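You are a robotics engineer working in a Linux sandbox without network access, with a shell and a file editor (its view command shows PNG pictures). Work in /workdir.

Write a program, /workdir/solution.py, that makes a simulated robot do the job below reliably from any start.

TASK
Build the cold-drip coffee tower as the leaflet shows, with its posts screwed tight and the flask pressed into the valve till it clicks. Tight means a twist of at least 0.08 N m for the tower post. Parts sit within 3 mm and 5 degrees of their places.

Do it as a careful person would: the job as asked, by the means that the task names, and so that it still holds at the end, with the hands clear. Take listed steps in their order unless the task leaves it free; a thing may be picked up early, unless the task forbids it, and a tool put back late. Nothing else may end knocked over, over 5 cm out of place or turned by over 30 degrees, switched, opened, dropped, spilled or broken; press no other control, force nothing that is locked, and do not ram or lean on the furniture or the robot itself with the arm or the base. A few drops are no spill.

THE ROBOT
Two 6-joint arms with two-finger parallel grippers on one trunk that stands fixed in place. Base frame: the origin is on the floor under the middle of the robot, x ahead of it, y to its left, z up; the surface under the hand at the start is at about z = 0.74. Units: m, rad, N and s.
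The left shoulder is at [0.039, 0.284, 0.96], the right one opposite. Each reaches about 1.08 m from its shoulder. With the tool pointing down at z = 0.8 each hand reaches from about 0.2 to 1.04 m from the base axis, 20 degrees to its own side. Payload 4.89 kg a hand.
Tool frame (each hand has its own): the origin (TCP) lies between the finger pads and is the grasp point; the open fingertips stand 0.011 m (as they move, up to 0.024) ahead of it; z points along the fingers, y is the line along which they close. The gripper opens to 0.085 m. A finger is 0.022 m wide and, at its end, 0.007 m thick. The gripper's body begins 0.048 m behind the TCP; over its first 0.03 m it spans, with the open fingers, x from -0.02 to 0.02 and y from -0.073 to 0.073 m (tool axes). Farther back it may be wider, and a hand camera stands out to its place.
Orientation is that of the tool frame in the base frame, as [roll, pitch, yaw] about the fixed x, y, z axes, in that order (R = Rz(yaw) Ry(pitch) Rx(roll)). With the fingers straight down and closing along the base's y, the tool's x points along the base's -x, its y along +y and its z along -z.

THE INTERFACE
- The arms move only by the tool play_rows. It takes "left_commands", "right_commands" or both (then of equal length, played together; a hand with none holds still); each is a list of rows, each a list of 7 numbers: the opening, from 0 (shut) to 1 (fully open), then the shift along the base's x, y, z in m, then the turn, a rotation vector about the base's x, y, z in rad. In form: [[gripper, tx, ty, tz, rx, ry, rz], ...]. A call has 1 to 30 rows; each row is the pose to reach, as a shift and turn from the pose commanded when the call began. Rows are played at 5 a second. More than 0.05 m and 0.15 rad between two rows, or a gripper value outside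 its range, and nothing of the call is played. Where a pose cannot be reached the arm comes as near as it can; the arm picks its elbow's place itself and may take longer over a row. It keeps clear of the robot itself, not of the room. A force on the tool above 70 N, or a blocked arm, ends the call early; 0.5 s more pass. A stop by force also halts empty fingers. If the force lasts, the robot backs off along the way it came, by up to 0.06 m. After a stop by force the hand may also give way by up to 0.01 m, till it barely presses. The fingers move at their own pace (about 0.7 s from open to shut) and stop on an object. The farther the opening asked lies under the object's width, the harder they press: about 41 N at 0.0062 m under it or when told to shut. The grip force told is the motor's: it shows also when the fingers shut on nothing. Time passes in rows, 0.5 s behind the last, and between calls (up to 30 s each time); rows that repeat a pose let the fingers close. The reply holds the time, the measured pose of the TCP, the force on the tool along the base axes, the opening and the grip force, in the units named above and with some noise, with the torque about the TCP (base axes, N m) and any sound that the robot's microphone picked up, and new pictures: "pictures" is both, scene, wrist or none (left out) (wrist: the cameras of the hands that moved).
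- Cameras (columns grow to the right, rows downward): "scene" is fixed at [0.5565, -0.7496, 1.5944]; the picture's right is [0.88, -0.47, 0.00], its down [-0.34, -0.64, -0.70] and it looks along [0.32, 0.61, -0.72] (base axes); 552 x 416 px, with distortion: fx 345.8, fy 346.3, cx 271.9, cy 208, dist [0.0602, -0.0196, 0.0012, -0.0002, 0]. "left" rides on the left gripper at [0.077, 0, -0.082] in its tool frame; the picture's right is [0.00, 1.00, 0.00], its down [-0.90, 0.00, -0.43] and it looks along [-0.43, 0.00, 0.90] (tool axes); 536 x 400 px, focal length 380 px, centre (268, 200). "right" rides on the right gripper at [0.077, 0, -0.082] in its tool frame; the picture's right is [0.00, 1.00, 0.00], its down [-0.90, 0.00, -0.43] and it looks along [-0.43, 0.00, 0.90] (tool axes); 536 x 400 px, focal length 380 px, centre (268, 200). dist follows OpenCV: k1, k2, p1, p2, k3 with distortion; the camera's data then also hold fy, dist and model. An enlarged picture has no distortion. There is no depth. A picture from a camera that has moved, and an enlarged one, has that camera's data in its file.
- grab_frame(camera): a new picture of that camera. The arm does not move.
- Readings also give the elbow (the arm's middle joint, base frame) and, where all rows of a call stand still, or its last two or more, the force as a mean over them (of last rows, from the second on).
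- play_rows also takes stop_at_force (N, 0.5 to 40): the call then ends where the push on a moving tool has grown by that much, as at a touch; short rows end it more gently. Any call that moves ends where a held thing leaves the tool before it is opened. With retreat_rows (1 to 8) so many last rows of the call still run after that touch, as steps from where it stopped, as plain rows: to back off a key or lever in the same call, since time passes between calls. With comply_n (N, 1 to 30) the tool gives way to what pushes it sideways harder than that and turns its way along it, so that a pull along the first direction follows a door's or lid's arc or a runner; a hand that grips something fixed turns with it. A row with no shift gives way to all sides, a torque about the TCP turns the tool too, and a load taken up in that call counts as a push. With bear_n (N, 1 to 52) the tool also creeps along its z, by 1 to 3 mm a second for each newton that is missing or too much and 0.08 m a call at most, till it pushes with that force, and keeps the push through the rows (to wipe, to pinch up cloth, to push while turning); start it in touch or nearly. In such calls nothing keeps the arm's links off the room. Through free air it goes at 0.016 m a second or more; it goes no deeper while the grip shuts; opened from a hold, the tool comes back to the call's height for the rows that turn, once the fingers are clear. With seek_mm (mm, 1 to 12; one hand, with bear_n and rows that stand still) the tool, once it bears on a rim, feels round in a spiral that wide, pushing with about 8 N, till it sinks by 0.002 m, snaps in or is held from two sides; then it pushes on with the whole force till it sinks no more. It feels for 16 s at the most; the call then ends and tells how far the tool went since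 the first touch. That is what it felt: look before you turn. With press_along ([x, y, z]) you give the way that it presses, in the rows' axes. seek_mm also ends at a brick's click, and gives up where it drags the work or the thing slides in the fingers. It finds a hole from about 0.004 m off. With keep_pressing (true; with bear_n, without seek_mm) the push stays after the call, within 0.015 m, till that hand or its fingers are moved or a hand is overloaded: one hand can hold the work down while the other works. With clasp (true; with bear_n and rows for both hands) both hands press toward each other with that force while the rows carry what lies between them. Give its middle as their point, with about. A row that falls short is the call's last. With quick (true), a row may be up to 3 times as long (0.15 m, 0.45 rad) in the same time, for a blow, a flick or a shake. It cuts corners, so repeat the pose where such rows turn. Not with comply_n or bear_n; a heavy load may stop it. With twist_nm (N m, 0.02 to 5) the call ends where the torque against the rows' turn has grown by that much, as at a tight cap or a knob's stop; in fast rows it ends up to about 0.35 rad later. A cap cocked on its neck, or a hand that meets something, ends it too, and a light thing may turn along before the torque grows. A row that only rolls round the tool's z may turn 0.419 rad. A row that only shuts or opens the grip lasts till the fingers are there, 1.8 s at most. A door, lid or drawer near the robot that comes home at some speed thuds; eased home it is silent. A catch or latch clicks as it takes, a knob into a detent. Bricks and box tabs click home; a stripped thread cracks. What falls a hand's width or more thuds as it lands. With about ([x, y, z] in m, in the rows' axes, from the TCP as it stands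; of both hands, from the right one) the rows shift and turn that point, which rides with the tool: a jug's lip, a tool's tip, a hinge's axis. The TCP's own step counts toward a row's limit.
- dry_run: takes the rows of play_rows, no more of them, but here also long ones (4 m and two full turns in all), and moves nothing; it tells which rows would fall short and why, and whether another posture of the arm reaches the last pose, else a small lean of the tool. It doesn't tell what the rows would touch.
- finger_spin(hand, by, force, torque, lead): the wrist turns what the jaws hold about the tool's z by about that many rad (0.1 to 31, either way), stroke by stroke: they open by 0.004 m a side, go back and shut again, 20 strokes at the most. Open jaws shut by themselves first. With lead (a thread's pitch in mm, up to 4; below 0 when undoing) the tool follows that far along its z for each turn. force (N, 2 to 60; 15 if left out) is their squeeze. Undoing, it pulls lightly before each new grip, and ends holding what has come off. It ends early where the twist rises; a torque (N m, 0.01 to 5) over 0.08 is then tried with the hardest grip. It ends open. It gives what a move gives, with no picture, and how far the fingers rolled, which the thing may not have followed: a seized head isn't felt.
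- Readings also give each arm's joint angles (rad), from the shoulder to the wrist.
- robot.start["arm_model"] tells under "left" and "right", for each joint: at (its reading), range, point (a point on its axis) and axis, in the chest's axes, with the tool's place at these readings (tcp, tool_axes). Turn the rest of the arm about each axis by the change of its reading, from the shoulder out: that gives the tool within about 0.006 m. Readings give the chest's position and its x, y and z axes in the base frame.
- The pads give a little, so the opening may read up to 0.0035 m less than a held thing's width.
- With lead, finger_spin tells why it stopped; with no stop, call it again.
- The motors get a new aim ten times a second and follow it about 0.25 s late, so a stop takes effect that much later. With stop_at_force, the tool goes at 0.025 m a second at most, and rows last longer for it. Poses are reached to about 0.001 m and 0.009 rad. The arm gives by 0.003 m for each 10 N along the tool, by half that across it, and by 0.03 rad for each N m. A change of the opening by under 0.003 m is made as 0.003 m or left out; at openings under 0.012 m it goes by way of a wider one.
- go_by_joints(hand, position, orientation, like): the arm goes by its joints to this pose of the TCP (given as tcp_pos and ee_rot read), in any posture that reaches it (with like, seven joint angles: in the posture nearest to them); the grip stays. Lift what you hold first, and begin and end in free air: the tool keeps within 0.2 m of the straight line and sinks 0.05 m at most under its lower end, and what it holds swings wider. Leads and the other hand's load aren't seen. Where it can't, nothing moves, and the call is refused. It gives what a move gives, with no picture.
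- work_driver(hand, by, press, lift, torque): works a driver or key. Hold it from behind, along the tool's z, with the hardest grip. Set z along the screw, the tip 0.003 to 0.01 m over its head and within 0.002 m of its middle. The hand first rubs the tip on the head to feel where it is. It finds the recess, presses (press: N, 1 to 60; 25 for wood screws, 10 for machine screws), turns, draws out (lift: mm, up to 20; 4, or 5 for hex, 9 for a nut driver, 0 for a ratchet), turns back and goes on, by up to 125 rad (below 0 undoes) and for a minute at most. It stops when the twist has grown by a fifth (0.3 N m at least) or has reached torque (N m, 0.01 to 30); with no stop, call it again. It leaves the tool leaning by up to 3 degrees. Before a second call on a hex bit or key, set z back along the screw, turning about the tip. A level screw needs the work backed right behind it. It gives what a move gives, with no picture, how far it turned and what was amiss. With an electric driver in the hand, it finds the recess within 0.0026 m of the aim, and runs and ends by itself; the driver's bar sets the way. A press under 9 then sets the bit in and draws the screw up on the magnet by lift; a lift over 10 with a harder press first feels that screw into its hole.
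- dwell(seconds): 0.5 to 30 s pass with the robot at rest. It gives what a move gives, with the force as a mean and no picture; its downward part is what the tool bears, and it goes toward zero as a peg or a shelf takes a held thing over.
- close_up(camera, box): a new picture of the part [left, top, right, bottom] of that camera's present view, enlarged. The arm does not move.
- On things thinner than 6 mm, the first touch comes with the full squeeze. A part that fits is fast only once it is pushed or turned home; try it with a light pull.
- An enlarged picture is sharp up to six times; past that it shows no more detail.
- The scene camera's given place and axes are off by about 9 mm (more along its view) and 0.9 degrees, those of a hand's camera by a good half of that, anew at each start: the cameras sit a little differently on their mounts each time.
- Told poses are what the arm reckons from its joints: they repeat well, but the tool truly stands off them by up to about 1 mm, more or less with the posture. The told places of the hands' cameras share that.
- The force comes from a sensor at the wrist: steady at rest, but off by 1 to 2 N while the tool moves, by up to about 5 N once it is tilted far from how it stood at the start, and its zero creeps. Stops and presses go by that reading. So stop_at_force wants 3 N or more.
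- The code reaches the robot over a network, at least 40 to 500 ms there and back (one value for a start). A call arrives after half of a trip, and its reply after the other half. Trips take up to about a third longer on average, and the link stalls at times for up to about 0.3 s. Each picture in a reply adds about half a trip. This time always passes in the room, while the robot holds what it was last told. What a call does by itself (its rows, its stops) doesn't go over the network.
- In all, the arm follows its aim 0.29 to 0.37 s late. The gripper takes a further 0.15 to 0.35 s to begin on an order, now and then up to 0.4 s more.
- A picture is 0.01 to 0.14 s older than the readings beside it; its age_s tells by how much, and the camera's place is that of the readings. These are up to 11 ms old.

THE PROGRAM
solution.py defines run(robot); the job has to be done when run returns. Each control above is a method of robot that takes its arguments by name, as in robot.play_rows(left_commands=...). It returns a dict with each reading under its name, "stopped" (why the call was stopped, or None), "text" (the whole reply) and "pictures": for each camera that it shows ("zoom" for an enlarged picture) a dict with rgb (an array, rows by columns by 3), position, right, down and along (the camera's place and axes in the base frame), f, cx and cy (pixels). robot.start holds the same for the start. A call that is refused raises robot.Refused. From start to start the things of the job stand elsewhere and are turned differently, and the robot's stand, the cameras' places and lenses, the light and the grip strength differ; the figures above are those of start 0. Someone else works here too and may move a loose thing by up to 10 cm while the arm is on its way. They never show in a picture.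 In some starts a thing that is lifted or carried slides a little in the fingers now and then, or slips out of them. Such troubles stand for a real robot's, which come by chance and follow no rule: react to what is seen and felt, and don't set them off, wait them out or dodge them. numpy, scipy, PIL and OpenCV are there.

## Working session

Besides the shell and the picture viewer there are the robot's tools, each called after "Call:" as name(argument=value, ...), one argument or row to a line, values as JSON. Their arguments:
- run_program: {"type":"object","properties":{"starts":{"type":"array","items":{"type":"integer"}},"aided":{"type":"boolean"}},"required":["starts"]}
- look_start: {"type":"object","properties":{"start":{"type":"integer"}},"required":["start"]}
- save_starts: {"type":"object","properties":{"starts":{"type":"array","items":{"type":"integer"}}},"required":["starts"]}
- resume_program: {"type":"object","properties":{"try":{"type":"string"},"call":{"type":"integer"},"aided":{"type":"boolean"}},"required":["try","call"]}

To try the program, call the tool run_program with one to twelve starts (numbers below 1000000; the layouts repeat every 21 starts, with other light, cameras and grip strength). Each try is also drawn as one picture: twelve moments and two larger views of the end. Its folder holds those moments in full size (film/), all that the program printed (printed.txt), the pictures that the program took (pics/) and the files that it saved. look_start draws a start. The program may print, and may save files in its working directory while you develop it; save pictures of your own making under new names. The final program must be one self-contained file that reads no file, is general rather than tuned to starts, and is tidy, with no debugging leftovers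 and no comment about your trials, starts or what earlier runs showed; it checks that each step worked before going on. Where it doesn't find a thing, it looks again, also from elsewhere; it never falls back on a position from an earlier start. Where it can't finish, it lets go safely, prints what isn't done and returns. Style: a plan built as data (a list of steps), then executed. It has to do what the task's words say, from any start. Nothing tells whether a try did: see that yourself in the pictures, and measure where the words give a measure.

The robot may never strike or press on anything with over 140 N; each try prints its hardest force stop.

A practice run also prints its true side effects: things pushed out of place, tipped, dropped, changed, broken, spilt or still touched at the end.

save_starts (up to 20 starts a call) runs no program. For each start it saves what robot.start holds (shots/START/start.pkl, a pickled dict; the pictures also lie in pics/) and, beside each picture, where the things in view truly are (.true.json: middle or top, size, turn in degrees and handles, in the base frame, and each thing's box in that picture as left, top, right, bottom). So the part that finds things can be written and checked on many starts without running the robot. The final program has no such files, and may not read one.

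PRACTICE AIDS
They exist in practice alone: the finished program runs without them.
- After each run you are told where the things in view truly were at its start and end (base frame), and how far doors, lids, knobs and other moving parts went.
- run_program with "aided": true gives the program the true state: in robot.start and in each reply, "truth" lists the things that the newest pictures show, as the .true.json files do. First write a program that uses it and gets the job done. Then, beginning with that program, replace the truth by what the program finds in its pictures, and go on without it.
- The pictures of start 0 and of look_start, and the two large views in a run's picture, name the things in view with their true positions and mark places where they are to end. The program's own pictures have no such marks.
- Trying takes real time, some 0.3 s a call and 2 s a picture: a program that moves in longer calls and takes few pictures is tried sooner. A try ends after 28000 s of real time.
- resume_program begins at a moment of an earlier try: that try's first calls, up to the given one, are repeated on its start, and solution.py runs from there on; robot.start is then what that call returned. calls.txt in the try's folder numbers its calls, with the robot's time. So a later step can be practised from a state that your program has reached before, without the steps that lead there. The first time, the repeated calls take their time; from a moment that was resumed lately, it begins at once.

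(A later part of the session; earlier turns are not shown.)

```bash
cd /workdir; cat src/d*
```

```text
# ---------------------------------------------------------------- pictures

# Lowest and highest log brightness, red less green and blue less green, each beside the table's own.
COLOURS = {
    'table': [(-0.55, 0.3), (-0.022, 0.022), (-0.045, 0.045)],
    'pine': [(-0.8, -0.12), (0.035, 0.1), (-0.12, 0.01)],
    'wood': [(-1.45, -0.45), (0.1, 0.3), (-0.12, 0.14)],
    'hole': [(-3.0, -0.95), (0.0, 0.45), (-0.2, 0.2)],
    'black': [(-3.0, -0.65), (-0.12, 0.06), (-0.05, 0.3)],
    'step': [(-3.0, -0.9), (-0.08, 0.08), (-0.05, 0.25)],
    'grounds': [(-1.4, -0.65), (-0.02, 0.16), (-0.03, 0.12)],
    'glass': [(-0.65, -0.06), (-0.14, -0.04), (-0.08, 0.05)],
    'tan': [(-1.0, -0.15), (0.1, 0.33), (-0.35, -0.06)],
    'red': [(-1.1, -0.2), (0.36, 1.0), (-0.2, 0.1)],
    'brass': [(-1.6, 0.2), (0.05, 0.45), (-1.6, -0.35)],
    'white': [(-0.4, 0.7), (-0.09, -0.02), (0.08, 0.18)],
    'steel': [(-0.6, 0.7), (-0.1, -0.01), (0.08, 0.24)],
}
COLOUR_BLUR = np.float32([0.15, 0.02, 0.03])
CONTRAST = np.array([[1 / 3, 1 / 3, 1 / 3], [2, -2, 0], [0, -1.5, 1.5]]).T


def likeness(tones, colour):
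    low, high = np.float32(COLOURS[colour]).T
    return np.exp(-((np.maximum(0, np.maximum(low - tones, tones - high)) / COLOUR_BLUR) ** 2).sum(-1))


def tones_of(rgb):
    red, green, blue = np.moveaxis(np.log(rgb + 8), -1, 0)
    return np.stack([(red + green + blue) / 3, red - green, blue - green], -1)


def sampled(image, pixels):
    return cv2.remap(image, np.float32(pixels), None, cv2.INTER_LINEAR, borderMode=cv2.BORDER_REPLICATE)


class View:
    """A picture of a hand camera, with its colours told beside the table's."""

    def __init__(self, arm, picture):
        self.arm, self.tool, self.width = arm, arm.pose, arm.width
        self.focal, self.centre = picture['f'], np.array([picture['cx'], picture['cy']]) - 0.5
        self.size = np.array(picture['rgb'].shape[1::-1])
        self.rgb = cv2.GaussianBlur(picture['rgb'].astype(np.float32), (0, 0), 0.7)
        tones, self.shades = tones_of(self.rgb), {}
        if arm.table_tint is None:
            arm.table_tint = np.median(tones[90:280, 130:-130, 1:], axis=(0, 1))
        bare = (np.abs(tones[..., 1:] - arm.table_tint) < [0.035, 0.06]).all(-1) & (tones[..., 0] > 4.2)
        self.table = np.median(tones[bare][::7], 0) if bare.sum() > 15000 else np.float32([4.9, *arm.table_tint])

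    @property
    def camera(self):
        return self.tool @ self.arm.mount

    @cached_property
    def unblocked(self):
        pixels = np.indices(self.size // 4).T.reshape(-1, 2) * 4 + 1.5
        free = self.shows(self.camera.p + self.rays(pixels)).reshape(self.size[::-1] // 4)
        return cv2.resize(free.astype(np.float32), tuple(self.size)) > 0.9

    def shade(self, colour):
        """How much each pixel is like the colour."""
        if colour not in self.shades:
            match = likeness(tones_of(self.rgb) - self.table, colour) * self.unblocked
            self.shades[colour] = cv2.convertScaleAbs(match, alpha=255)
        return self.shades[colour] / np.float32(255)

    def project(self, points):
        local = self.camera.inverse().place(points)
        return self.focal * local[:, :2] / np.maximum(local[:, 2:], 1e-3) + self.centre

    def sample(self, image, points):
        columns, rows = self.project(points.reshape(-1, 3)).round().clip(0, self.size - 1).astype(int).T
        return image[rows, columns].reshape(points.shape[:-1] + image.shape[2:]).astype(np.float32)

    def rays(self, pixels):
        return np.c_[(pixels - self.centre) / self.focal, np.ones(len(pixels))] @ self.camera.R.T

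    def at_height(self, pixels, z):
        rays, eye = self.rays(pixels), self.camera.p
        return eye + rays * (z - eye[2]) / np.minimum(rays[:, 2:], -1e-3)

    def shows(self, points):
        """Which points lie inside the picture and not behind the fingers."""
        pixels = self.project(points)
        inside = (pixels > 4).all(1) & (pixels < self.size - 5).all(1)
        eye = self.arm.mount.p
        rays = self.tool.inverse().place(points) - eye
        across = np.abs(rays[:, 0]).clip(1e-6)
        leave = np.minimum((fingertip(self.width) + 0.003 - eye[2]) / rays[:, 2].clip(1e-6), (eye[0] + 0.013) / across)
        first, last = eye + rays * ((eye[0] - 0.013) / across)[:, None], eye + rays * np.minimum(leave, 1)[:, None]
        blocked = (last[:, 0] < 0.013) & (np.abs(last[:, 1]) > self.width / 2 - 0.0015)
        return inside & ~(blocked & (np.abs(first[:, 1]) < self.width / 2 + 0.014 + 0.7 * np.abs(first[:, 2] - 0.02)))

    def lacks(self, thing):
        """Whether the table shows bare where the thing should be."""
        bare = [self.sample(self.shade('table'), points) * (1 - self.sample(self.shade(colour), points))
                for colour, probes in thing.kind.probes.items() for points in [thing.pose.place(probes)]]
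        return np.concatenate(bare).mean() > 0.65

    def hulls(self, things):
        """The outline of each solid in view, by its corners as points of the part and as pixels."""
        found, eye = [], self.camera.inverse()
        for thing in things:
            for solid in thing.kind.solids:
                local = (eye @ thing.pose).place(solid.points)
                ahead = local[:, 2] > 0.025
                pixels = self.focal * local[ahead, :2] / local[ahead, 2:] + self.centre
                if len(pixels) > 2 and (pixels.max(0) > 0).all() and (pixels.min(0) < self.size).all():
                    corners = cv2.convexHull(pixels.astype(np.float32), returnPoints=False)[:, 0]
                    found.append((thing, solid, solid.points[ahead][corners], pixels[corners]))
        return found

    def cover(self, hulls, grow):
        mask = np.zeros(self.size[::-1], np.uint8)
        for *_, pixels in hulls:
            cv2.fillConvexPoly(mask, (pixels * 8).round().astype(np.int32), 1, shift=3)
        return cv2.dilate(mask, np.ones((2 * grow + 1,) * 2)) > 0

    def outline(self, thing, hulls):
        """Points of the part on its visible outline, with their normals and colours."""
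        hulls = [hull for hull in hulls if hull[1].colour]
        for _, solid, corners, pixels in [hull for hull in hulls if hull[0] is thing]:
            sides = np.roll(pixels, -1, 0) - pixels
            ends = np.r_[0, np.cumsum(norm(sides, axis=1))]
            along = np.linspace(1e-6, ends[-1], int(np.clip(ends[-1] / 4, 20, 200)), endpoint=False)
            side = np.searchsorted(ends, along) - 1
            share = ((along - ends[side]) / (ends[side + 1] - ends[side]))[:, None]
            points = corners[side] * (1 - share) + np.roll(corners, -1, 0)[side] * share
            placed = thing.pose.place(points)
            spots, clear = self.project(placed), self.shows(placed)
            for other, piece, _, border in hulls:
                if piece.colour in ('hole', 'step', 'glass') or other is thing and (piece is solid or piece.colour == 'tan'):
                    continue
                over = overlapped(spots, border)
                if piece.colour != solid.colour and over.any():
                    over &= placed[:, 2] < other.pose.place(piece.points)[:, 2].max() - 0.001
                clear &= ~over
            if clear.any():
                normals = sides[side, ::-1] * [1, -1] / norm(sides[side], axis=1)[:, None]
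                yield points[clear], normals[clear], solid.colour

    def edges(self, spots, normals, colour, reach):
        """Where the colour ends along each normal, how clear that edge is, and how well its colour fits."""
        offsets = np.arange(-reach - 3, reach + 3.1, 0.5)
        across = np.array([-1, 0, 1])[:, None, None, None] * (normals[:, None, ::-1] * [1, -1])
        grid = spots[:, None] + offsets[:, None] * normals[:, None] + across
        rgb = np.mean([sampled(self.rgb, lines) for lines in grid], 0)
        change = gaussian_filter1d(rgb, 1.0, axis=1, order=1) / (rgb.mean((1, 2), keepdims=True) + 8)
        slope = norm(change @ CONTRAST, axis=2)
        match = likeness(tones_of(rgb) - self.table, colour)
        ending = np.maximum(match[:, 1:-11], match[:, 3:-9]) * (1 - 0.6 * match[:, 10:-2])
        peak = (slope[:, 6:-6] >= slope[:, 5:-7]) & (slope[:, 6:-6] >= slope[:, 7:-5])
        merit = peak * np.sqrt(slope[:, 6:-6]) * (0.15 + ending) / (1 + 0.5 * (offsets[6:-6] / reach) ** 2)
        best, rows = merit.argmax(1), np.arange(len(spots))
        before, here, after = (slope[rows, best + k] for k in (5, 6, 7))
        found = offsets[best + 6] + 0.25 * np.clip((before - after) / (before + after - 2 * here - 1e-9), -2, 2)
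        return spots + found[:, None] * normals, peak[rows, best] * np.minimum(here / 0.02, 1), 0.15 + 0.85 * ending[rows, best]


def overlapped(spots, border, margin=2.0):
    """Which pixels lie in or close to a convex polygon."""
    if (spots.min(0) > border.max(0) + margin).any() or (spots.max(0) < border.min(0) - margin).any():
        return np.zeros(len(spots), bool)
    normals = (np.roll(border, -1, 0) - border)[:, ::-1] * [1, -1]
    normals /= norm(normals, axis=1)[:, None] + 1e-9
    return (spots @ normals.T - (border * normals).sum(1)).max(1) < margin


# ---------------------------------------------------------------- fitting parts to their outlines

FIRM = 1e-6
ANY_WAY = [0.02, 0.02, 0.005, 0.15, 0.15, 0.15]
MOUNT_SPREAD = [0.004] * 3 + [0.007] * 3


@dataclass
class Body:
    """Things that move as one, by about the spread: a shift and a turn in the frame `about`."""
    things: list
    spread: list
    about: Pose
    marks: int = 0
    support: float = 0
    snugness: float = 0

    @property
    def found(self):
        """Enough of its outline was in view, and lay on edges of the right colour."""
        return self.marks >= 12 and self.support > 0.3

    @property
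    def merit(self):
        """How well the outline fits, also where glass or a mirroring side has taken on another colour."""
        return (self.support + self.snugness) / 2 * (self.marks >= 12)


def loose_body(thing):
    """A part that can slide and turn on the table."""
    round_and_upright = not thing.kind.sides and abs(thing.pose.axis[2]) > 0.9999
    return Body([thing], [0.02, 0.02, FIRM, FIRM, FIRM, FIRM if round_and_upright else 0.25], Pose(thing.middle))


def fit(bodies, views, others=(), reaches=(8, 4, 2), arms=()):
    """Moves the bodies, and the cameras of these arms on their mounts, till outlines and edges agree."""
    everything = {*others, *(thing for body in bodies for thing in body.things)}
    prior = np.ravel([body.spread for body in bodies] + [MOUNT_SPREAD] * len(arms)) ** -2.0
    moved = np.zeros(len(prior))
    for reach in reaches:
        marks = []
        for view in views:
            hulls = view.hulls(everything)
            marks += [(index, view, thing, points, normals,
                       *view.edges(view.project(thing.pose.place(points)), normals, colour, reach))
                      for index, body in enumerate(bodies) for thing in body.things
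                      for points, normals, colour in view.outline(thing, hulls)]
        for scale in (reach, reach / 2, reach / 3, reach / 4):
            curve, pull, hits = np.diag(prior), prior * moved, [[] for _ in bodies]
            for index, view, thing, points, normals, edges, clarity, hue in marks:
                misses, slopes = misfit(view, thing.pose.place(points), normals, edges, bodies[index].about)
                blocks = [index] + [len(bodies) + k for k, arm in enumerate(arms) if arm is view.arm]
                unknowns = (6 * np.array(blocks)[:, None] + np.arange(6)).ravel()
                slopes, weights = slopes[:, :len(unknowns)], clarity * hue / (1 + (misses / scale) ** 2)
                curve[np.ix_(unknowns, unknowns)] += slopes.T @ (slopes * weights[:, None])
                pull[unknowns] += slopes.T @ (weights * misses)
                hits[index].extend(np.c_[(np.abs(misses) < 1.5) & (clarity * hue > 0.35), (np.abs(misses) < 1) * clarity])
            step = -np.linalg.solve(curve, pull)
            moved += step
            changes = [Pose(change[:3], turn(change[3:])) for change in step.reshape(-1, 6)]
            for body, change, hit in zip(bodies, changes, hits):
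                body.marks, (body.support, body.snugness) = len(hit), np.mean(hit or [(0, 0)], 0)
                for thing in body.things:
                    thing.pose = body.about @ change @ body.about.inverse() @ thing.pose
            for arm, change in zip(arms, changes[len(bodies):]):
                arm.mount = arm.mount @ change
    return bodies[0]


def misfit(view, placed, normals, edges, about):
    """The pixels by which the points miss their edges, and how that changes as they or the camera move."""
    camera = view.camera
    local = camera.inverse().place(placed)
    flat = local[:, :2] / local[:, 2:]
    slope = np.c_[normals, -(normals * flat).sum(1)] * view.focal / local[:, 2:]
    pull = slope @ camera.R.T @ about.R
    misses = ((view.focal * flat + view.centre - edges) * normals).sum(1)
    return misses, np.c_[pull, np.cross(about.inverse().place(placed), pull), -slope, -np.cross(local, slope)]


# ---------------------------------------------------------------- watching a part in the fingers

class Imprint:
    """The contrast across the outline of a part just taken. It stays the same as long as the part stays put."""

    def __init__(self, view, hold, kind):
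        thing = Thing(kind, view.tool @ hold)
        marks = list(view.outline(thing, view.hulls([thing])))
        points, normals = (np.vstack([mark[k] for mark in marks]) for k in (0, 1))
        self.points, self.normals = (values[::len(values) // 120 + 1] for values in (points, normals))
        self.hold, self.first, self.likeness = hold, next(self.profiles(view, stacked([hold]))), 1

    def profiles(self, view, holds):
        spots = view.project((view.tool @ holds).place(self.points).reshape(-1, 3)).reshape(len(holds.p), -1, 1, 2)
        tones, across = np.log(view.rgb + 20) @ np.float32(CONTRAST), np.arange(-7, 8)[:, None] * self.normals[:, None]
        for places in spots:
            strips = sampled(tones, places + across)
            steps = np.sqrt(norm(strips[:, 2:] - strips[:, :-2], axis=-1))
            steps -= steps.mean(1, keepdims=True)
            steps /= norm(steps, axis=1, keepdims=True) + 0.2
            yield steps.ravel() / (norm(steps) + 1e-9)

    def match(self, view, holds):
        """How alike the picture is for each hold, made a little less by its distance from the last one."""
        some = self.points[::10]
        distances = norm(holds.place(some) - self.hold.place(some), axis=-1).mean(1)
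        return np.array([profile @ self.first for profile in self.profiles(view, holds)]) - 8 * distances

    def follow(self, view):
        """The part's move in the tool's frame since the last picture: a slide down and a swing about the pads."""
        before, self.likeness = self.hold, self.match(view, stacked([self.hold]))[0]
        if self.likeness < 0.7:
            pads, random = (fingertip(view.width) - 0.008) * UP, np.random.default_rng(0)
            slides, angles = combinations(np.arange(0, 0.024, 0.0008), np.arange(-60, 61) * 0.005)
            holds = Pose(pads - slides[:, None] * view.tool.R[2] * [1, 0, 1], pitched(angles)) @ before.shifted(-pads)
            for scale in (0.0008, 0.0005, 0.0003, 0.0002):
                best = holds[np.argsort(-self.match(view, holds))[:6].repeat(50)]
                moves = random.normal(0, scale, (300, 3)) * (np.arange(300) % 50 > 0)[:, None]
                holds = Pose(pads + moves * [1, 0, 1], pitched(10 * moves[:, 1])) @ best.shifted(-pads)
            scores = self.match(view, holds)
            if scores.max() > max(self.likeness + 0.07, 0.25):
                self.hold, self.likeness = holds[scores.argmax()], scores.max()
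        return self.hold @ before.inverse()


# ---------------------------------------------------------------- searching for parts

WAYS = np.array([level(angle) for angle in np.arange(12) * np.pi / 6])


class Search:
    """Weighs where the colours that the known things leave unexplained speak for a kind of part."""

    def __init__(self, kind, views, known, fallen=False):
        self.kind, self.views, self.known, self.fallen = kind, views, known, fallen
        self.colours, self.probes = list(kind.probes), list(kind.probes.values())
        self.maps = [self.weigh_pixels(view) for view in views]
        self.random = np.random.default_rng(len(known) + len(views))

    def weigh_pixels(self, view):
        """Layers: the evidence for each colour, whether it counts, whether it's free, whether it's in view."""
        hulls = view.hulls(self.known)
        covered, explained = view.cover(hulls, 3), np.zeros(view.size[::-1], bool)
        for colour in {solid.colour for _, solid, *_ in hulls} - {None, 'step'}:
            explained |= view.cover([hull for hull in hulls if hull[1].colour == colour], 3) & (view.shade(colour) > 0.1)
        any_own = np.max([view.shade(colour) for colour in self.colours], 0)
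        counts = view.unblocked & (~covered | ~explained & (any_own > 0.5))
        evidence = [counts * (np.maximum(view.shade(colour), 0.6 * any_own) - view.shade('table') * (1 - any_own))
                    for colour in self.colours]
        free = np.maximum(np.maximum(view.shade('table'), view.shade('pine')), covered & view.unblocked)
        return np.dstack(evidence + [counts, free, view.unblocked]).astype(np.float16)

    def summed(self, points):
        return sum(view.sample(layers, points) for view, layers in zip(self.views, self.maps)).mean(1)

    def evidence(self, poses):
        """From -1 for bare table to 1 for the part's own colours, and how many views' worth speak of it."""
        sums = [self.summed(poses.place(probes))[:, [layer, -3]] for layer, probes in enumerate(self.probes)]
        total, count = np.average(sums, 0, [len(probes) for probes in self.probes]).T
        return total / (count + 1e-6), count

    def score(self, poses):
        """The evidence, made less by few views and by a place that isn't surrounded by the table."""
        skin = poses.place(self.kind.skin)
        middle = skin.mean(1, keepdims=True)
        around = middle + WAYS * (((skin - middle) @ WAYS.T).max(1)[..., None] + 0.02)
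        free, whole = self.summed(around * [1, 1, 0] + TABLE * UP)[:, -2:].T
        value, count = self.evidence(poses)
        return value * count / (count + 0.5) * np.minimum(1, 0.1 + 1.5 * free / (whole + 0.1))

    def guesses(self, stances):
        """Poses that put some point of the part on some pixel of its colour, small patches included."""
        count, random = max(500, 6000 * self.fallen // len(self.views) // len(self.probes)), self.random
        for view, layers in zip(self.views, self.maps):
            for layer, probes in enumerate(self.probes):
                likely = cv2.erode((layers[..., layer] > 0.7).astype(np.uint8), np.ones((2, 2)))
                _, labels, stats, _ = cv2.connectedComponentsWithStats(likely)
                rows, columns = np.nonzero(likely & (stats[labels, 4] > 12))
                if len(rows):
                    chances = stats[labels[rows, columns], 4] ** -0.7
                    pixels = random.choice(np.c_[columns, rows], count, p=chances / chances.sum())
                    spins = Pose(np.zeros(3)).spun(random.uniform(0, 2 * np.pi, count))
                    poses = spins @ stacked(stances)[random.integers(len(stances), size=count)]
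                    points = (poses @ Pose(random.choice(probes, count))).p
                    yield poses.shifted(view.at_height(pixels, points[:, 2:]) - points)

    def polish(self, thing):
        """Tries ever smaller moves on the table, or in all ways for a fallen part, and keeps the best."""
        size = max(self.kind.radius, self.kind.height / 2)
        for scale in (0.012, 0.008, 0.006, 0.004, 0.003, 0.002):
            shifts, turns, slides = self.random.normal(0, scale, (3, 150, 3)) * (np.arange(150) > 0)[:, None]
            shifts = shifts * [1, 1, self.fallen / 2] + slides[:, :1] * thing.pose.axis * [1, 1, 0] * size / 0.04
            turns = turns * [self.fallen / 2, self.fallen / 2, 1.5] / size
            poses = Pose(thing.middle + shifts, turn(turns)) @ thing.pose.shifted(-thing.middle)
            thing.pose = poses[self.score(poses).argmax()]

    def refit(self, thing, stances):
        """Fits the outline, in one of the stances if that does about as well as a free pose."""
        if self.kind.sides:
            fit([loose_body(thing)], self.views, self.known, (12, 6))
            poses = thing.pose.spun(np.linspace(-np.pi, np.pi, 120) / self.kind.sides)
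            thing.pose = poses[gaussian_filter1d(self.evidence(poses)[0], 2, mode='wrap').argmax()]
        if not self.fallen and thing.pose.tilt < 0.01:
            return fit([loose_body(thing)], self.views, self.known)
        free = fit([Body([thing], ANY_WAY, Pose(thing.middle))], self.views, self.known, (12, 8, 4, 2))
        pose, gap = thing.settled(stances)
        rest = Thing(self.kind, pose)
        body = fit([loose_body(rest)], self.views, self.known, (6, 4, 2))
        if body.support < free.support * (0.75 if gap < 0.006 else 1):
            return replace(free, support=0.85 * free.support)
        thing.pose = rest.pose
        return body

    def candidates(self, stances, is_possible):
        """Rough poses, the likeliest first. A fallen part is also tried end for end."""
        batches = list(self.guesses(stances)) or [stacked(stances)]
        scores = np.concatenate([self.score(batch) for batch in batches])
        poses = Pose(np.vstack([batch.p for batch in batches]), np.vstack([batch.R for batch in batches]))
        poses = poses[np.argsort(-scores)[:600]]
        middles, scores = (poses @ Pose(self.kind.middle)).p, self.score(poses) * is_possible(self.kind, poses)
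        while scores.max() > 0.1:
            first = scores.argmax()
            thing = Thing(self.kind, poses[first])
            self.polish(thing)
            yield scores[first], thing.pose
            if self.fallen and not self.kind.sides:
                yield scores[first], thing.pose @ Pose(self.kind.height * UP, FINGERS_DOWN)
            scores[(norm(middles - middles[first], axis=1) < 0.02) & (poses.axis @ poses.axis[first] > 0.9)] = 0

    def best(self, stances, is_possible, others=(), least=0.3):
        """The part that fits best, in one of the stances or else near one of the other poses. None if none fits."""
        best, merit = None, 0
        for rough, pose in islice(self.candidates(stances * 3 + list(others), is_possible), 12 if self.fallen else 5):
            if rough < 0.8 * merit:
                break
            thing = Thing(self.kind, pose)
            body = self.refit(thing, stances)
            score = self.score(stacked([thing.pose]))[0] * is_possible(self.kind, stacked([thing.pose]))[0]
            STATE.get('tell') and print('   cand', round(rough, 2), thing.middle, np.degrees(thing.pose.tilt).round(), 'score %.2f support %.2f' % (score, body.support), body.marks)  # DEV
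            if body.marks >= 12 and body.support > least and score > 0.25 and score * body.support > merit:
                best, merit = thing, score * body.support
        return best
```

```bash
cd /workdir; cat src/f* src/g*
```

```text
# ---------------------------------------------------------------- what is on the table

STOCK = [BASE, FULL_RACK, LARGE_HOLDER, SMALL_HOLDER, FLASK, CARAFE, CUP, LID, FUNNEL, SPREADER, VALVE,
         FINIAL, FINIAL, FINIAL, BLOCK]
LANDMARKS = (BASE, LARGE_HOLDER, SMALL_HOLDER, LID, FUNNEL, SPREADER, FINIAL)
GRID = np.stack(np.meshgrid(np.arange(0.4, 1.3, 0.005), np.arange(-0.95, 1.0, 0.005), [TABLE]), -1)[:, :, 0]


def stances(kind, fallen=False):
    """How a part is put out, and how else it may come to rest. The flask and the posts stand in their stands."""
    upright = kind.resting(0).shifted({FLASK: 0.0055, POST: 0.006}.get(kind, 0) * UP)
    return [upright] + [stance for stance in kind.stances if stance.tilt > 0.01 and (fallen or kind is FLASK)]


def largest_patch(cells):
    """The convex outline of the largest patch of grid cells."""
    cells = cv2.morphologyEx(cells.astype(np.uint8), cv2.MORPH_OPEN, np.ones((3, 3)))
    _, labels, stats, _ = cv2.connectedComponentsWithStats(cells)
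    if len(stats) < 2:
        return np.zeros((0, 2))
    hull = cv2.convexHull(GRID[labels == 1 + stats[1:, 4].argmax()][:, :2].astype(np.float32))
    return cv2.approxPolyDP(hull, 0.006, True)[:, 0].astype(float)


def outward(polygon):
    sides = np.roll(polygon, -1, 0) - polygon
    return sides[:, ::-1] * [1, -1] / norm(sides, axis=1)[:, None]


@dataclass
class Bench:
    """The things, the table's edge, and how often each arm and grip has led to trouble in the present step."""
    things: list = field(default_factory=list)
    edge: np.ndarray = None
    shunned: Counter = field(default_factory=Counter)

    def all(self, kind):
        return [thing for thing in self.things if thing.kind is kind]

    def present(self, *without):
        return [thing for thing in self.things if thing.state != 'lost' and thing not in without]

    def drums(self, *without):
        return np.vstack([np.zeros((0, 8))] + [thing.drums() for thing in self.present(*without) if thing.state != 'held'])

    def margin(self, points):
        """How far inside the table's edge the points are."""
        return ((self.edge * outward(self.edge)).sum(1) - points[..., :2] @ outward(self.edge).T).min(-1)

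    def is_possible(self, kind, poses):
        """Which poses lie over the table, clear of the leaflet, and rest on the table or on something else."""
        middles, skin = (poses @ Pose(kind.middle)).p, poses.place(kind.skin)
        resting = np.minimum(depth_outside(skin, self.drums()), skin[..., 2] - TABLE).min(1) < 0.012
        clear = [depth_outside(middles, leaflet.drums()) > 0.015 for leaflet in self.all(LEAFLET)]
        return np.all([resting, self.margin(middles) > 0] + clear, 0)

    def map_table(self, views):
        """Finds the table's edge, and the leaflet by its lower edge."""
        table, white = (np.array([view.sample(view.shade(colour), GRID) for view in views]) > 0.7
                        for colour in ('table', 'white'))
        self.edge = largest_patch(table.any(0))
        if len(self.edge) < 3:
            raise Trouble('the table is not in view')
        paper = (white.sum(0) > 2 * (table & ~white).sum(0)) & (self.margin(GRID) > -0.1)
        paper = largest_patch(cv2.morphologyEx(paper.astype(np.uint8), cv2.MORPH_CLOSE, np.ones((4, 4))))
        if len(paper) > 2:
            side = np.argmax(norm(np.roll(paper, -1, 0) - paper, axis=1) * (outward(paper)[:, 0] < -0.85))
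            frame = Pose(np.r_[paper[side], TABLE], yawed(bearing(-outward(paper)[side])))
            back, along = frame.R[:2, :2].T @ (paper - paper[side]).T
            middle = (along[back < 0.04].min() + along[back < 0.04].max()) / 2
            self.things = [thing for thing in self.things if thing.kind is not LEAFLET]
            self.things.append(Thing(LEAFLET, frame @ Pose(np.array([0, middle, 0])), 'fixed'))

    def missing(self):
        kinds = list(STOCK)
        for thing in self.things:
            if thing.kind not in (POST, LEAFLET):
                kinds.remove(FULL_RACK if thing.kind is RACK else thing.kind)
        return kinds

    def take_stock(self, views):
        """Adds the parts that these views show for the first time. The base tells roughly how the cameras sit."""
        for kind in self.missing():
            search = Search(kind, views, self.present())
            thing = search.best(stances(kind), self.is_possible, least=0.1 if kind is BASE else 0.3)
            if thing and kind is FULL_RACK:
                self.things += [Thing(POST, thing.pose @ Pose(place)) for place in RACK_PLACES]
                self.things.append(Thing(RACK, thing.pose, 'fixed'))
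            elif thing:
                self.things.append(Thing(kind, thing.pose, 'fixed' if kind is BLOCK else 'loose'))
            if kind is BASE:
                if not thing:
                    return
                self.calibrate(views, (16, 8, 4))
                search.refit(self.things[-1], stances(BASE))

    def calibrate(self, views, reaches=(8, 4, 2)):
        """Finds how the cameras sit on their mounts, from parts that they saw in several poses of the wrist."""
        bodies = [loose_body(thing) for thing in self.present() if thing.kind in LANDMARKS]
        fit(bodies, views, self.present(), reaches, list(dict.fromkeys(view.arm for view in views)))

    def refit(self, views):
        for thing in self.present(*self.all(LEAFLET)):
            Search(thing.kind, views, self.present(thing)).refit(thing, stances(thing.kind))

    def search(self, thing, views):
        """Looks for a part anywhere in these views, also leaning or on top of others, and tells whether it's there."""
        kind, known = thing.kind, self.present(thing)
        fallen = kind is not BASE
        tops = {round(other.pose.place(other.kind.points)[:, 2].max() - TABLE, 2)
                for other in known if other.kind.sides or other.state == 'built' and other.kind is not POST}
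        others = [kind.resting(tilt) for tilt in np.linspace(0, np.pi, 19)]
        others += [stance.shifted(top * UP) for stance in kind.stances for top in tops]
        found = Search(kind, views, known, fallen).best(stances(kind, fallen), self.is_possible, others * fallen)
        if found:
            thing.pose, thing.state = found.pose, 'loose'
        return bool(found)

    def review(self, thing, views):
        """Notes which of a fallen part's neighbours no longer fit their places."""
        for other in self.present(thing):
            ends = thing.pose.p, thing.pose.place(2 * thing.kind.middle)
            if other.state == 'loose' and self.gaps(ends[0], ends[1][None], other)[0] < 0.1:
                body = fit([loose_body(other)], views, self.present(), (8, 4, 2))
                if body.marks > 40 and body.merit < 0.35:
                    other.state = 'lost'

    def risk(self, low):
        """For a route with a load: a fall does more harm from higher up, and near the table's edge."""
        return lambda places: 1 + 20 * (places[:, 2] - low) + 20 * np.maximum(0.15 - self.margin(places), 0)

    def ceiling(self, point):
        """How high a hand has to rise from this point to be out from between the posts."""
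        posts = [post for post in self.all(POST) if post.state == 'built']
        among = posts and norm((point - self.all(BASE)[0].pose.p)[:2]) < BASE.radius + 0.01
        return TABLE + 0.35 if among else TABLE

    def gaps(self, starts, ends, thing):
        """How near the thing comes, seen from above, to each of some straight lines."""
        skin = thing.pose.place(thing.kind.skin)[:, None, :2]
        lines = (ends - starts)[..., :2]
        share = np.clip(((skin - starts[..., :2]) * lines).sum(-1) / ((lines ** 2).sum(-1) + 1e-9), 0, 1)
        return norm(skin - starts[..., :2] - share[..., None] * lines, axis=-1).min(0) - 0.003
# ---------------------------------------------------------------- choosing grips and places

TILTS = np.radians([0, 12, 25, 35, 45, 55, 65, 75, 90])
FROM_BELOW = np.radians([105, 115, 125, 135])
TIPPING = np.radians(60)
TAKING_PLAY, LEAVING_PLAY = 0.016, 0.009
STANDOFF, LONGEST_LEVER = 0.08, 0.08


@dataclass(eq=False)
class Grip:
    """The tool's pose in the part's frame, and the part's width between the pads."""
    tool: Pose
    width: float
    cost: float
    as_planned: bool = True


def grip_in(kind, zone, tilt, flip):
    """The pads' corners stay above the zone's floor, and off the table when the part lies or is upside down."""
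    along, across = abs(np.cos(tilt)), abs(np.sin(tilt))
    bite = 10 if tilt < 0.9 else np.clip((zone.width / 2 - 2.5 - 11 * along) / across, 3, 10)
    corner = bite * along + 11 * across
    height = kind.height / MM - 2.5 - corner if tilt in FROM_BELOW else zone.floor + corner
    R = pitched(tilt) @ FINGERS_DOWN @ yawed(flip)
    tool = Pose(np.array([zone.out, 0, height]) * MM + (bite * MM - fingertip(zone.width * MM)) * R[:, 2], R)
    return Grip(tool, zone.width * MM, kind.zones.index(zone) / 2 + abs(tilt) * (0.6 if flip else 1.2) + (10 - bite) / 5)


@cache
def grips(kind):
    """Grips that lean about the line of the jaws, with the camera under or over the hand, the best first."""
    tilts = np.r_[TILTS, -TILTS[1:4] if kind.sides else [] if kind is POST else FROM_BELOW]
    return sorted((grip_in(kind, zone, tilt, flip) for zone in kind.zones for tilt in tilts
                   for flip in ((0, np.pi) if tilt or kind.sides else (0,))), key=lambda grip: grip.cost)


def awkwardness(space, lines):
    """For each tool pose of some stacks that are passed in turn: more for little room or reach, infinite for none."""
    slack = np.min([joint_slack(posture(space.side, tools)[0]) for tools in lines], 0)
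    cost = np.where(slack > 0.06, 6 * np.maximum(0.35 - slack, 0) + 0.05 / (0.5 + slack.clip(0)), np.inf)
    for tools in lines:
        left = np.flatnonzero(cost < np.inf)
        gaps = space.clearance(tools[left])
        cost[left] += np.where(gaps > 0.001, 3 * np.maximum(1 - gaps / 0.018, 0) ** 2 / len(lines), np.inf)
    return cost


class Stop:
    """A pose at which a part is to be taken or left, among the things that stand on the bench by then."""

    def __init__(self, bench, thing, pose, taking, sink=0.0):
        self.kind, self.pose, self.taking, self.sink = thing.kind, pose, taking, sink
        self.others, self.own = bench.drums(thing), Thing(thing.kind, pose).drums()
        self.ceiling, self.shunned, self.known = bench.ceiling(pose.place(thing.kind.middle)), bench.shunned, {}

    def rise(self, grip):
        """How far off the hand begins to come in, and ends going out."""
        return max(STANDOFF, self.sink + 0.045, self.ceiling - (self.pose @ grip.tool).p[2])

    def lift(self, grip):
        """How far above this pose the part is carried: no higher than clears what it stands on or in."""
        if not self.sink and self.ceiling == TABLE:
            for lift in (0.032, 0.055):
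                if depth_outside(self.pose.shifted(lift * UP).place(self.kind.points), self.others).min() > 0.015:
                    return lift
        return self.rise(grip)

    def options(self, side, grip):
        """The part's poses here as it is turned about its axis, with this grip's cost and the wrist's roll for each."""
        if (side, grip) not in self.known:
            poses = self.pose.spun(np.linspace(0, 2 * np.pi, self.kind.sides or 120, endpoint=False))
            tools, rise = poses @ grip.tool, self.rise(grip)
            play = TAKING_PLAY if self.taking else LEAVING_PLAY
            spheres = hand_spheres(grip.width + play, play)
            steps = np.linspace(0, rise, 2 + int(rise / 0.03))
            cost = awkwardness(Space(side, self.others, spheres), [tools.shifted(step * UP) for step in steps])
            cost[norm((tools.p - self.pose.place(self.kind.middle))[:, :2], axis=1) > LONGEST_LEVER] = np.inf
            cost += 6 * np.abs(tools.R[:, 2, 1])
            left = np.flatnonzero((cost < np.inf) & grip.as_planned)
            away = -tools.axis[left] if self.taking else UP
            cost[left] += awkwardness(Space(side, np.vstack([self.others, self.own]), spheres),
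                                      [tools[left].shifted(step * away) for step in steps])
            self.known[side, grip] = poses, cost / 2, wrist_roll(side, tools)
        return self.known[side, grip]


@dataclass
class Move:
    """The part's pose at the start is turned about its axis to suit the grip."""
    side: str
    grip: Grip
    pose: Pose
    start: Stop
    end: Stop
    cost: float


def wrist_roll(side, tools):
    return np.nan_to_num(posture(side, tools)[0][:, 5])


def rolling_cost(angles):
    return 0.03 * np.abs(angles) + 0.3 * np.maximum(np.abs(angles) - 2, 0)


def plan_move(start, end):
    """The best arm and grip for taking a part from one stop to the other, or None."""
    best, least = None, np.inf
    for grip, side in product(grips(start.kind), SIDES):
        cost = grip.cost + start.shunned[side, grip]
        if cost < least and cost + end.options(side, grip)[1].min() < least:
            (poses, taking, rolls), (_, leaving, later_rolls) = start.options(side, grip), end.options(side, grip)
            costs = cost + taking + (leaving + rolling_cost(rolls[:, None] - later_rolls)).min(1)
            if costs.min() < least:
                best, least = Move(side, grip, poses[costs.argmin()], start, end, costs.min()), costs.min()
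    return best


def leaving_tilt(thing):
    """How a part is left on the table. One that is upside down is left leaning, from where it drops onto its foot."""
    return thing.kind.leans[0] if thing.kind.leans else TIPPING if thing.pose.tilt > 2.4 else 0


def free_spots(bench, thing, site, tilt):
    """Poses on the table for a part, clear of the other things and of the base's way to its site, near ones first."""
    base, rest = bench.all(BASE)[0], thing.kind.resting(tilt)
    rest = rest.shifted(-rest.place(thing.kind.middle) * [1, 1, 0])
    radius = norm(rest.place(thing.kind.points)[:, :2], axis=1).max()
    headings = np.radians([0, 45, -45, 180, 90, -90, 135, -135] if tilt > 0.1 else [0])
    spots = GRID[::3, ::3].reshape(-1, 3)
    spots = spots[bench.margin(spots) > radius + 0.025]
    room = np.min([bench.gaps(spots, spots, other) for other in bench.present(thing)]
                  + [norm(spots - point, axis=1) - BASE.radius - 0.02 for point in np.linspace(base.pose.p, site, 9)], 0)
    room -= radius
    far = np.min([norm((spots - shoulder(side))[:, :2], axis=1) for side in SIDES], 0)
    cost = norm(spots - thing.middle, axis=1) + 8 * np.maximum(0.055 - room, 0) + 3 * np.maximum(far - 0.8, 0)
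    cost += 2 * np.maximum(0.1 - bench.margin(spots), 0)
    cost[room < 0.015] = np.inf
    for _ in range(6 if tilt > 0.1 else 20):
        if cost.min() == np.inf:
            return
        spot = spots[cost.argmin()]
        cost[norm(spots - spot, axis=1) < 0.06] = np.inf
        ahead = bearing(spot - min(map(shoulder, SIDES), key=lambda joint: norm(spot - joint)))
        yield from (Pose(spot * [1, 1, 0], yawed(ahead + heading)) @ rest for heading in headings)


def choose_site(bench):
    """Where the base is to stand: in easy reach of both arms, with few things in its way."""
    base = bench.all(BASE)[0]
    sites = GRID.reshape(-1, 3)
    sites = np.vstack([base.pose.p, sites[(np.abs(sites[:, :2] - [0.7, 0]) < [0.16, 0.22]).all(1)]])
    left, right = (norm((sites - shoulder(side))[:, :2], axis=1) for side in ('left', 'right'))
    cost = norm(sites - base.pose.p, axis=1) + 60 * (np.maximum(left - 0.79, 0) + np.maximum(right - 0.765, 0))
    for angle in base.pose.yaw + THIRDS:
        posts = sites + HOLE_CIRCLE * MM * level(angle)
        cost += 100 * np.maximum(np.min([norm((posts - shoulder(side))[:, :2], axis=1) for side in SIDES], 0) - 0.82, 0)
    cost += 300 * np.maximum(BASE.radius + 0.01 - bench.margin(sites), 0)
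    for thing in bench.present(base):
        lack = crowding(bench, thing, sites)
        cost += 600 * lack if thing.state == 'fixed' else (lack > 0) * (2.5 if thing.kind is FLASK else 0.5)
    return sites[cost.argmin()]


def crowding(bench, thing, sites):
    """By how much a thing is too near to the base's way to each site, or to the tower that is to stand there."""
    start = bench.all(BASE)[0].pose.p
    on_the_way = min(0.012, bench.gaps(start, start[None], thing)[0] - BASE.radius - 0.003)
    return np.maximum(0, BASE.radius + np.maximum(on_the_way - bench.gaps(start, sites, thing),
                                                  0.025 - bench.gaps(sites, sites, thing)))
```

```bash
cd /workdir; cat src/h* src/j*
```

```text
# ---------------------------------------------------------------- looking, taking and leaving

SAFE_HEIGHT = 1.14
SQUEEZE = 0.009
STANDING = [0.002, 0.002, FIRM, FIRM, FIRM, FIRM]


def parking(side):
    return Pose(np.array([0.45, 0.55 * SIDES[side], SAFE_HEIGHT]), FINGERS_DOWN)


def survey_poses(side):
    sign, far = SIDES[side], pitched(0.45) @ FINGERS_DOWN @ yawed(2.6 * SIDES[side])
    return [Pose(np.array([x, y * sign, SAFE_HEIGHT]), R) for x, y, R in (
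        (0.6, 0.45, FINGERS_DOWN), (0.6, 0.13, FINGERS_DOWN), (0.82, 0.1, yawed(-0.35 * sign) @ far), (0.84, 0.42, far))]


def backed(tool, distance):
    return tool.shifted(-distance * tool.axis)


def between_pads(hold, grip):
    """A part's pose in the tool's frame, once the jaws have centred it and turned it square to their pads."""
    square = Pose(np.zeros(3), swing(hold.R @ grip.tool.R[:, 1], np.eye(3)[1])) @ hold
    return square.shifted([0, -square.place(grip.tool.p)[1], 0])


class Hands:
    """Both arms at the bench. One works while the other is parked."""

    def __init__(self, robot):
        self.arms, self.bench = {side: Arm(robot, side) for side in SIDES}, Bench()
        self.just_found, self.last_grip = set(), None

    def space(self, arm, *without):
        spheres = hand_spheres(max(arm.width, arm.opening))
        if arm.load:
            skin = arm.hold.place(arm.load.kind.skin)
            spheres = np.vstack([spheres, np.c_[skin, np.full(len(skin), 0.004)]])
        return Space(arm.side, self.bench.drums(*without), spheres)

    def route(self, arm, goal):
        space = self.space(arm)
        path = find_route(space, arm.aim, goal, arm.load and self.bench.risk(min(arm.aim.p[2], goal.p[2])))
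        arm.follow(path, np.clip(0.8 * space.clearance(path)[1:], 0.008, 0.04))

    def park(self, *arms):
        for arm in arms:
            if norm(arm.pose.p - parking(arm.side).p) > 0.02:
                self.route(arm, parking(arm.side))

    def travel(self, arm, goal):
        self.park(*[other for other in self.arms.values() if other is not arm])
        self.route(arm, goal)

    def check_way(self, arm, poses, *without):
        """Makes sure that the hand has room to go straight through these poses."""
        space = Space(arm.side, self.bench.drums(*without), hand_spheres(arm.width))
        if min(space.clearance(straight(start, end)).min() for start, end in zip([arm.aim] + poses, poses)) < -0.002:
            raise Trouble('no room for the %s hand' % arm.side)

    def leave(self, arm):
        """Goes back out of a tight place by the way it came."""
        if arm.way_out:
            path, arm.way_out = straight(arm.aim, arm.way_out, 0.005), None
            arm.follow(path, np.interp(norm(path.p[1:] - path.p[0], axis=1), [0.01, 0.05], [0.006, 0.02]))

    def look(self, arm):
        """Takes a picture, and notes any loose part that has gone from its place."""
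        view = arm.look()
        for thing in self.bench.present():
            if thing.state == 'loose' and view.lacks(thing):
                thing.state = 'lost'
                say('gone:', thing.kind.name)  # DEV
        return view

    def look_at(self, point, distance, tilts=(0.0, 0.3, 0.6), unlike=()):
        """Looks at a point, from another side than in the given views."""
        turns = np.array([yawed(heading) @ pitched(tilt) @ FINGERS_DOWN @ yawed(roll) for tilt in tilts
                          for heading in np.arange(16) * np.pi / 8 for roll in np.arange(8) * np.pi / 4])
        cameras = Pose(point - distance * turns[:, :, 2], turns)
        tools, options = cameras @ CAMERA.inverse(), []
        sight_lines = point - np.linspace(0.06, distance, 12)[:, None, None] * cameras.axis
        cost = 20 * np.maximum(0.02 - depth_outside(sight_lines, self.bench.drums()).min(0), 0)
        cost += sum(6 * np.maximum(cameras.axis @ view.camera.axis - 0.75, 0) for view in unlike)
        cost[tools.p[:, 0] < 0.42] = np.inf
        for arm in self.arms.values():
            arm.opening = FULL_OPENING
            space = self.space(arm)
            total = cost + awkwardness(space, [tools]) + 10 * (space.clearance(tools) < ROOMY)
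            total += norm(tools.p - arm.pose.p, axis=1) + 0.1 * norm(turn_of(tools.R @ arm.pose.R.T), axis=1)
            options.append((total.min(), arm, tools[total.argmin()]))
        least, arm, tool = min(options, key=lambda option: option[0])
        if least > 10:
            raise Trouble('no place to look from')
        self.travel(arm, tool)
        return self.look(arm)

    def find_again(self, thing):
        """Looks for a part where it was last, and then all over the table."""
        last = np.r_[thing.middle[:2].clip([0.6, -0.5], [0.95, 0.6]), TABLE]
        places = [np.array([x, y, TABLE]) for x in (0.65, 0.92) for y in (-0.45, -0.15, 0.15, 0.5)]
        views = []
        for place in [last, last] + sorted(places, key=lambda place: norm(place - last)):
            views.append(self.look_at(place, 0.42, unlike=views[-1:]))
            if len(views) > 1 and self.bench.search(thing, views[-6:]) and self.study(thing, views):
                return
        raise Trouble('the %s is nowhere in view' % thing.kind.name)

    def study(self, thing, views):
        """Adds close views of a part from three sides, and tells whether they bear out how it seems to lie."""
        for _ in range(2):
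            seeming, close = Thing(thing.kind, thing.pose), []
            for share, tilts in ((0.5, (0.3, 0.6, 0.8)), (1.5, (0.3, 0.6, 0.8)), (1, (0.0, 0.3, 0.6))):
                point = seeming.pose.place(share * thing.kind.middle)
                close.append(self.look_at(point, 0.2 + thing.kind.height / 3, tilts, close))
            views += close
            thing.state = 'lost'
            if not self.bench.search(thing, close):
                return False
            say('found again', thing.kind.name, thing.middle, 'tilt', np.degrees(thing.pose.tilt), 'moved', norm(thing.middle - seeming.middle) / MM)  # DEV
            verify(self, thing, close)  # DEV
            if norm(thing.middle - seeming.middle) < 0.03:
                break
        self.bench.review(thing, close)
        self.just_found.add(thing)
        return True

    def locate(self, thing, view):
        """Fits a part in a close view. If it isn't where it was, the move has to be planned anew."""
        near, far = Thing(thing.kind, thing.pose), Thing(thing.kind, thing.pose)
        merits = [fit([loose_body(ghost)], [view], self.bench.present(thing), reaches).merit
                  for ghost, reaches in ((near, (4, 2)), (far, (16, 8, 4, 2)))]
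        ghost = far if merits[1] > merits[0] + 0.05 else near
        say('locate', thing.kind.name, (ghost.pose.p - thing.pose.p) / MM, 'tilt', np.degrees(thing.pose.tilt), *merits, 'merit', max(merits))  # DEV
        show(view, [ghost], self.bench.present(thing))  # DEV
        if thing.state == 'lost' or max(merits) < 0.45 and thing not in self.just_found:
            thing.state = 'lost'
            raise Trouble('the %s is not where it was' % thing.kind.name)
        if max(merits) >= 0.45:
            shift, thing.pose = norm(ghost.middle - thing.middle), ghost.pose
            if shift > 0.008:
                raise Trouble('the %s has shifted' % thing.kind.name)

    def check_hold(self, arm, view):
        """Takes up any slide or swing of the load since it was last seen, and tells whether it moved far."""
        skin, arm.hold = arm.hold.place(arm.load.kind.skin), arm.imprint.follow(view) @ arm.hold
        moved = norm(arm.hold.place(arm.load.kind.skin) - skin, axis=1).max()
        say('  hold', arm.imprint.likeness, *(['SLID', moved / MM, 'tilt', np.degrees((arm.pose @ arm.hold).tilt)] if moved > 1e-4 else []))  # DEV
        if moved > 0.004:
            arm.grip = replace(arm.grip, tool=arm.hold.inverse(), as_planned=False)
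        arm.load.pose = arm.pose @ arm.hold
        show(view, [arm.load], self.bench.present(arm.load))  # DEV
        return moved > 0.004

    def take(self, thing, move):
        arm, grip = self.arms[move.side], move.grip
        thing.pose, rise, self.last_grip = move.pose, move.start.rise(grip), (move.side, grip)
        say('take', thing.kind.name, arm.side, 'tilt', np.degrees(np.arccos(-grip.tool.R[2, 2])), 'under' if grip.tool.R[2, 0] <= 0 else 'over')  # DEV
        arm.opening = grip.width + TAKING_PLAY
        self.travel(arm, backed(thing.pose @ grip.tool, rise))
        self.locate(thing, self.look(arm))
        tool = thing.pose @ grip.tool
        self.check_way(arm, [backed(tool, rise), tool, tool.shifted(rise * UP)], thing)
        arm.way_out = backed(tool, rise)
        arm.shift(arm.way_out)
        if arm.feel(tool, 6):
            thing.state = 'lost'
            raise Trouble('the fingers met something on their way to the %s' % thing.kind.name)
        arm.set_opening(grip.width - SQUEEZE)
        say('  width', arm.width / MM, 'force', arm.force)  # DEV
        if not -0.005 < arm.width - grip.width < 0.002:
            arm.set_opening(grip.width + TAKING_PLAY)
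            thing.state = 'lost'
            raise Trouble('the fingers did not close on the %s' % thing.kind.name)
        arm.load, arm.grip, arm.origin, arm.sounds, thing.state = thing, grip, thing.pose, '', 'held'
        arm.hold = between_pads(arm.pose.inverse() @ thing.pose, grip)
        self.learn_hold(arm)
        arm.way_out = arm.aim.shifted(move.start.lift(grip) * UP)
        self.leave(arm)
        return arm

    def learn_hold(self, arm):
        """Sees how a part that still stands sits in the fingers, and lets go of it if that isn't as it should be."""
        view, thing, fits = arm.look(), arm.load, []
        for shift in (0, -0.004, 0.004, -0.008, 0.008):
            ghost = Thing(thing.kind, (arm.pose @ arm.hold).shifted(shift * np.cross(arm.pose.R[:, 1], UP)))
            body = fit([Body([ghost], STANDING, Pose(ghost.middle))], [view], self.bench.present(thing), (6, 3, 2))
            fits.append((body.merit, arm.pose.inverse() @ ghost.pose))
        merit, seen = max(fits, key=lambda found: found[0] + 0.1 * (found is fits[0]))
        say('  stands', merit, (seen.p - arm.hold.p) / MM, *['%.2f' % f[0] for f in fits])  # DEV
        show(view, [Thing(thing.kind, arm.pose @ seen)], self.bench.present(thing))  # DEV
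        if merit < 0.3 or norm(seen.p - arm.hold.p) > 0.004:
            self.let_go(arm)
            thing.state = 'lost'
            raise Trouble('the %s sat askew in the fingers' % thing.kind.name)
        arm.hold = arm.hold.shifted((seen.p - arm.hold.p) * [1, 0, 1] * (merit > 0.4))
        arm.imprint = Imprint(view, seen, thing.kind)

    def let_go(self, arm):
        thing, arm.load = arm.load, None
        thing.state = 'loose'
        arm.set_opening(arm.width + LEAVING_PLAY)
        self.leave(arm)

    def carry(self, arm, stop):
        """Takes the load to above a stop, anew if it has slid on the way. Gives its pose there and the last picture."""
        for _ in range(4):
            poses, costs, rolls = stop.options(arm.side, arm.grip)
            if costs.min() == np.inf:
                break
            pose = poses[np.argmin(costs + rolling_cost(rolls - wrist_roll(arm.side, stacked([arm.aim]))))]
            tool = pose @ arm.hold.inverse()
            self.travel(arm, tool.shifted(stop.lift(arm.grip) * UP))
            view = self.look(arm)
            if not self.check_hold(arm, view):
                arm.way_out = tool.shifted(stop.rise(arm.grip) * UP)
                return pose, view
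        raise Trouble('the %s has slid too far in the fingers' % arm.load.kind.name)

    def set_down(self, arm, stop):
        """Feels the load down onto the table. If it can't stay as it is left, it has to be looked for."""
        thing, (pose, _) = arm.load, self.carry(arm, stop)
        arm.shift(arm.holding_at(Pose(np.r_[pose.p[:2], thing.pose.p[2]], pose.R)))
        tool = arm.holding_at(pose)
        if not arm.feel(tool.shifted(0.006 * UP)):
            arm.feel(tool.shifted(-0.008 * UP), 3.5, 0.0015)
        say('set down', thing.kind.name, pose.p, np.degrees(pose.tilt), (thing.pose.p - pose.p) / MM)  # DEV
        if thing.pose.p[2] - pose.p[2] > 0.02:
            raise Trouble('the %s met something above the table' % thing.kind.name)
        self.let_go(arm)
        thing.pose = alike(thing, pose)
        if thing.settled(stances(thing.kind, True))[1] > 0.002:
            thing.state = 'lost'

    def put_back(self, arm):
        """Sets the load down where it was taken from, or else on a free spot."""
        thing, site = arm.load, self.bench.all(BASE)[0].pose.p
        spots = (free_spots(self.bench, thing, site, tilt) for tilt in (leaving_tilt(thing), thing.pose.tilt))
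        for pose in chain([arm.origin], *spots):
            try:
                return self.set_down(arm, Stop(self.bench, thing, pose, False))
            except Slipped:
                raise
            except Trouble:
                self.leave(arm)
        raise Trouble('no place to put the %s down' % thing.kind.name)

# ---------------------------------------------------------------- the leaflet's steps

FIT, SCREW = Builder.fit_part, Builder.screw_post
PLAN = [
    Step('find the parts', Builder.survey),
    Step('set the base in its place', Builder.place_base),
    Step('stand the first post in its hole', FIT, POST, BASE, height=20, inside=4, corner=0),
    Step('screw the first post tight', SCREW),
    Step('stand the second post in its hole', FIT, POST, BASE, height=20, inside=4, corner=1),
    Step('screw the second post tight', SCREW),
    Step('stand the third post in its hole', FIT, POST, BASE, height=20, inside=4, corner=2),
    Step('screw the third post tight', SCREW),
    Step('put the carafe in the recess', FIT, CARAFE, BASE, height=18, inside=6),
    Step('put the funnel on the carafe', FIT, FUNNEL, CARAFE, height=92.5, inside=7),
    Step('slide the large holder down the posts', FIT, LARGE_HOLDER, POST, height=134.5, inside=162.5),
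    Step('put the cup in the large holder', FIT, CUP, LARGE_HOLDER, height=-3, inside=18),
    Step('lay the spreader in the cup', FIT, SPREADER, CUP, height=73.5, inside=24),
    Step('put the small holder on the posts', FIT, SMALL_HOLDER, POST, height=270, inside=27),
    Step('cap the first post', FIT, FINIAL, POST, height=285, inside=12, corner=0),
    Step('cap the second post', FIT, FINIAL, POST, height=285, inside=12, corner=1),
    Step('cap the third post', FIT, FINIAL, POST, height=285, inside=12, corner=2),
    Step('put the valve in the small holder', FIT, VALVE, SMALL_HOLDER, height=-9, inside=24),
    Step('press the flask into the valve till it clicks', FIT, FLASK, VALVE, height=31, inside=20),
    Step('put the lid on the flask', FIT, LID, FLASK, height=117, inside=8),
    Step('move the hands clear', Builder.stand_back),
]
ATTEMPTS = 7


def run(robot):
    builder, attempts = Builder(robot, PLAN), dict.fromkeys(PLAN, 0)
    restore(builder)  # DEV
    while len(builder.done) < len(PLAN) and not any(arm.load for arm in builder.arms.values()):
        step = next(step for step in PLAN if step not in builder.done)
        if attempts[step] == ATTEMPTS:
            break
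        attempts[step] += 1
        checkpoint(builder, step)  # DEV
        try:
            builder.done[step] = step.action(builder, step)
            builder.just_found.clear()
            builder.bench.shunned.clear()
        except (Trouble, ValueError, LookupError) as trouble:
            print('%s: %s' % (step.words, trouble))
            say('TROUBLE', trouble, '' if isinstance(trouble, Trouble) else __import__('traceback').format_exc())  # DEV
            builder.recover()
    undone = [step.words for step in PLAN if step not in builder.done]
    if undone:
        builder.give_up()
        print('not done:', '; '.join(undone))
```

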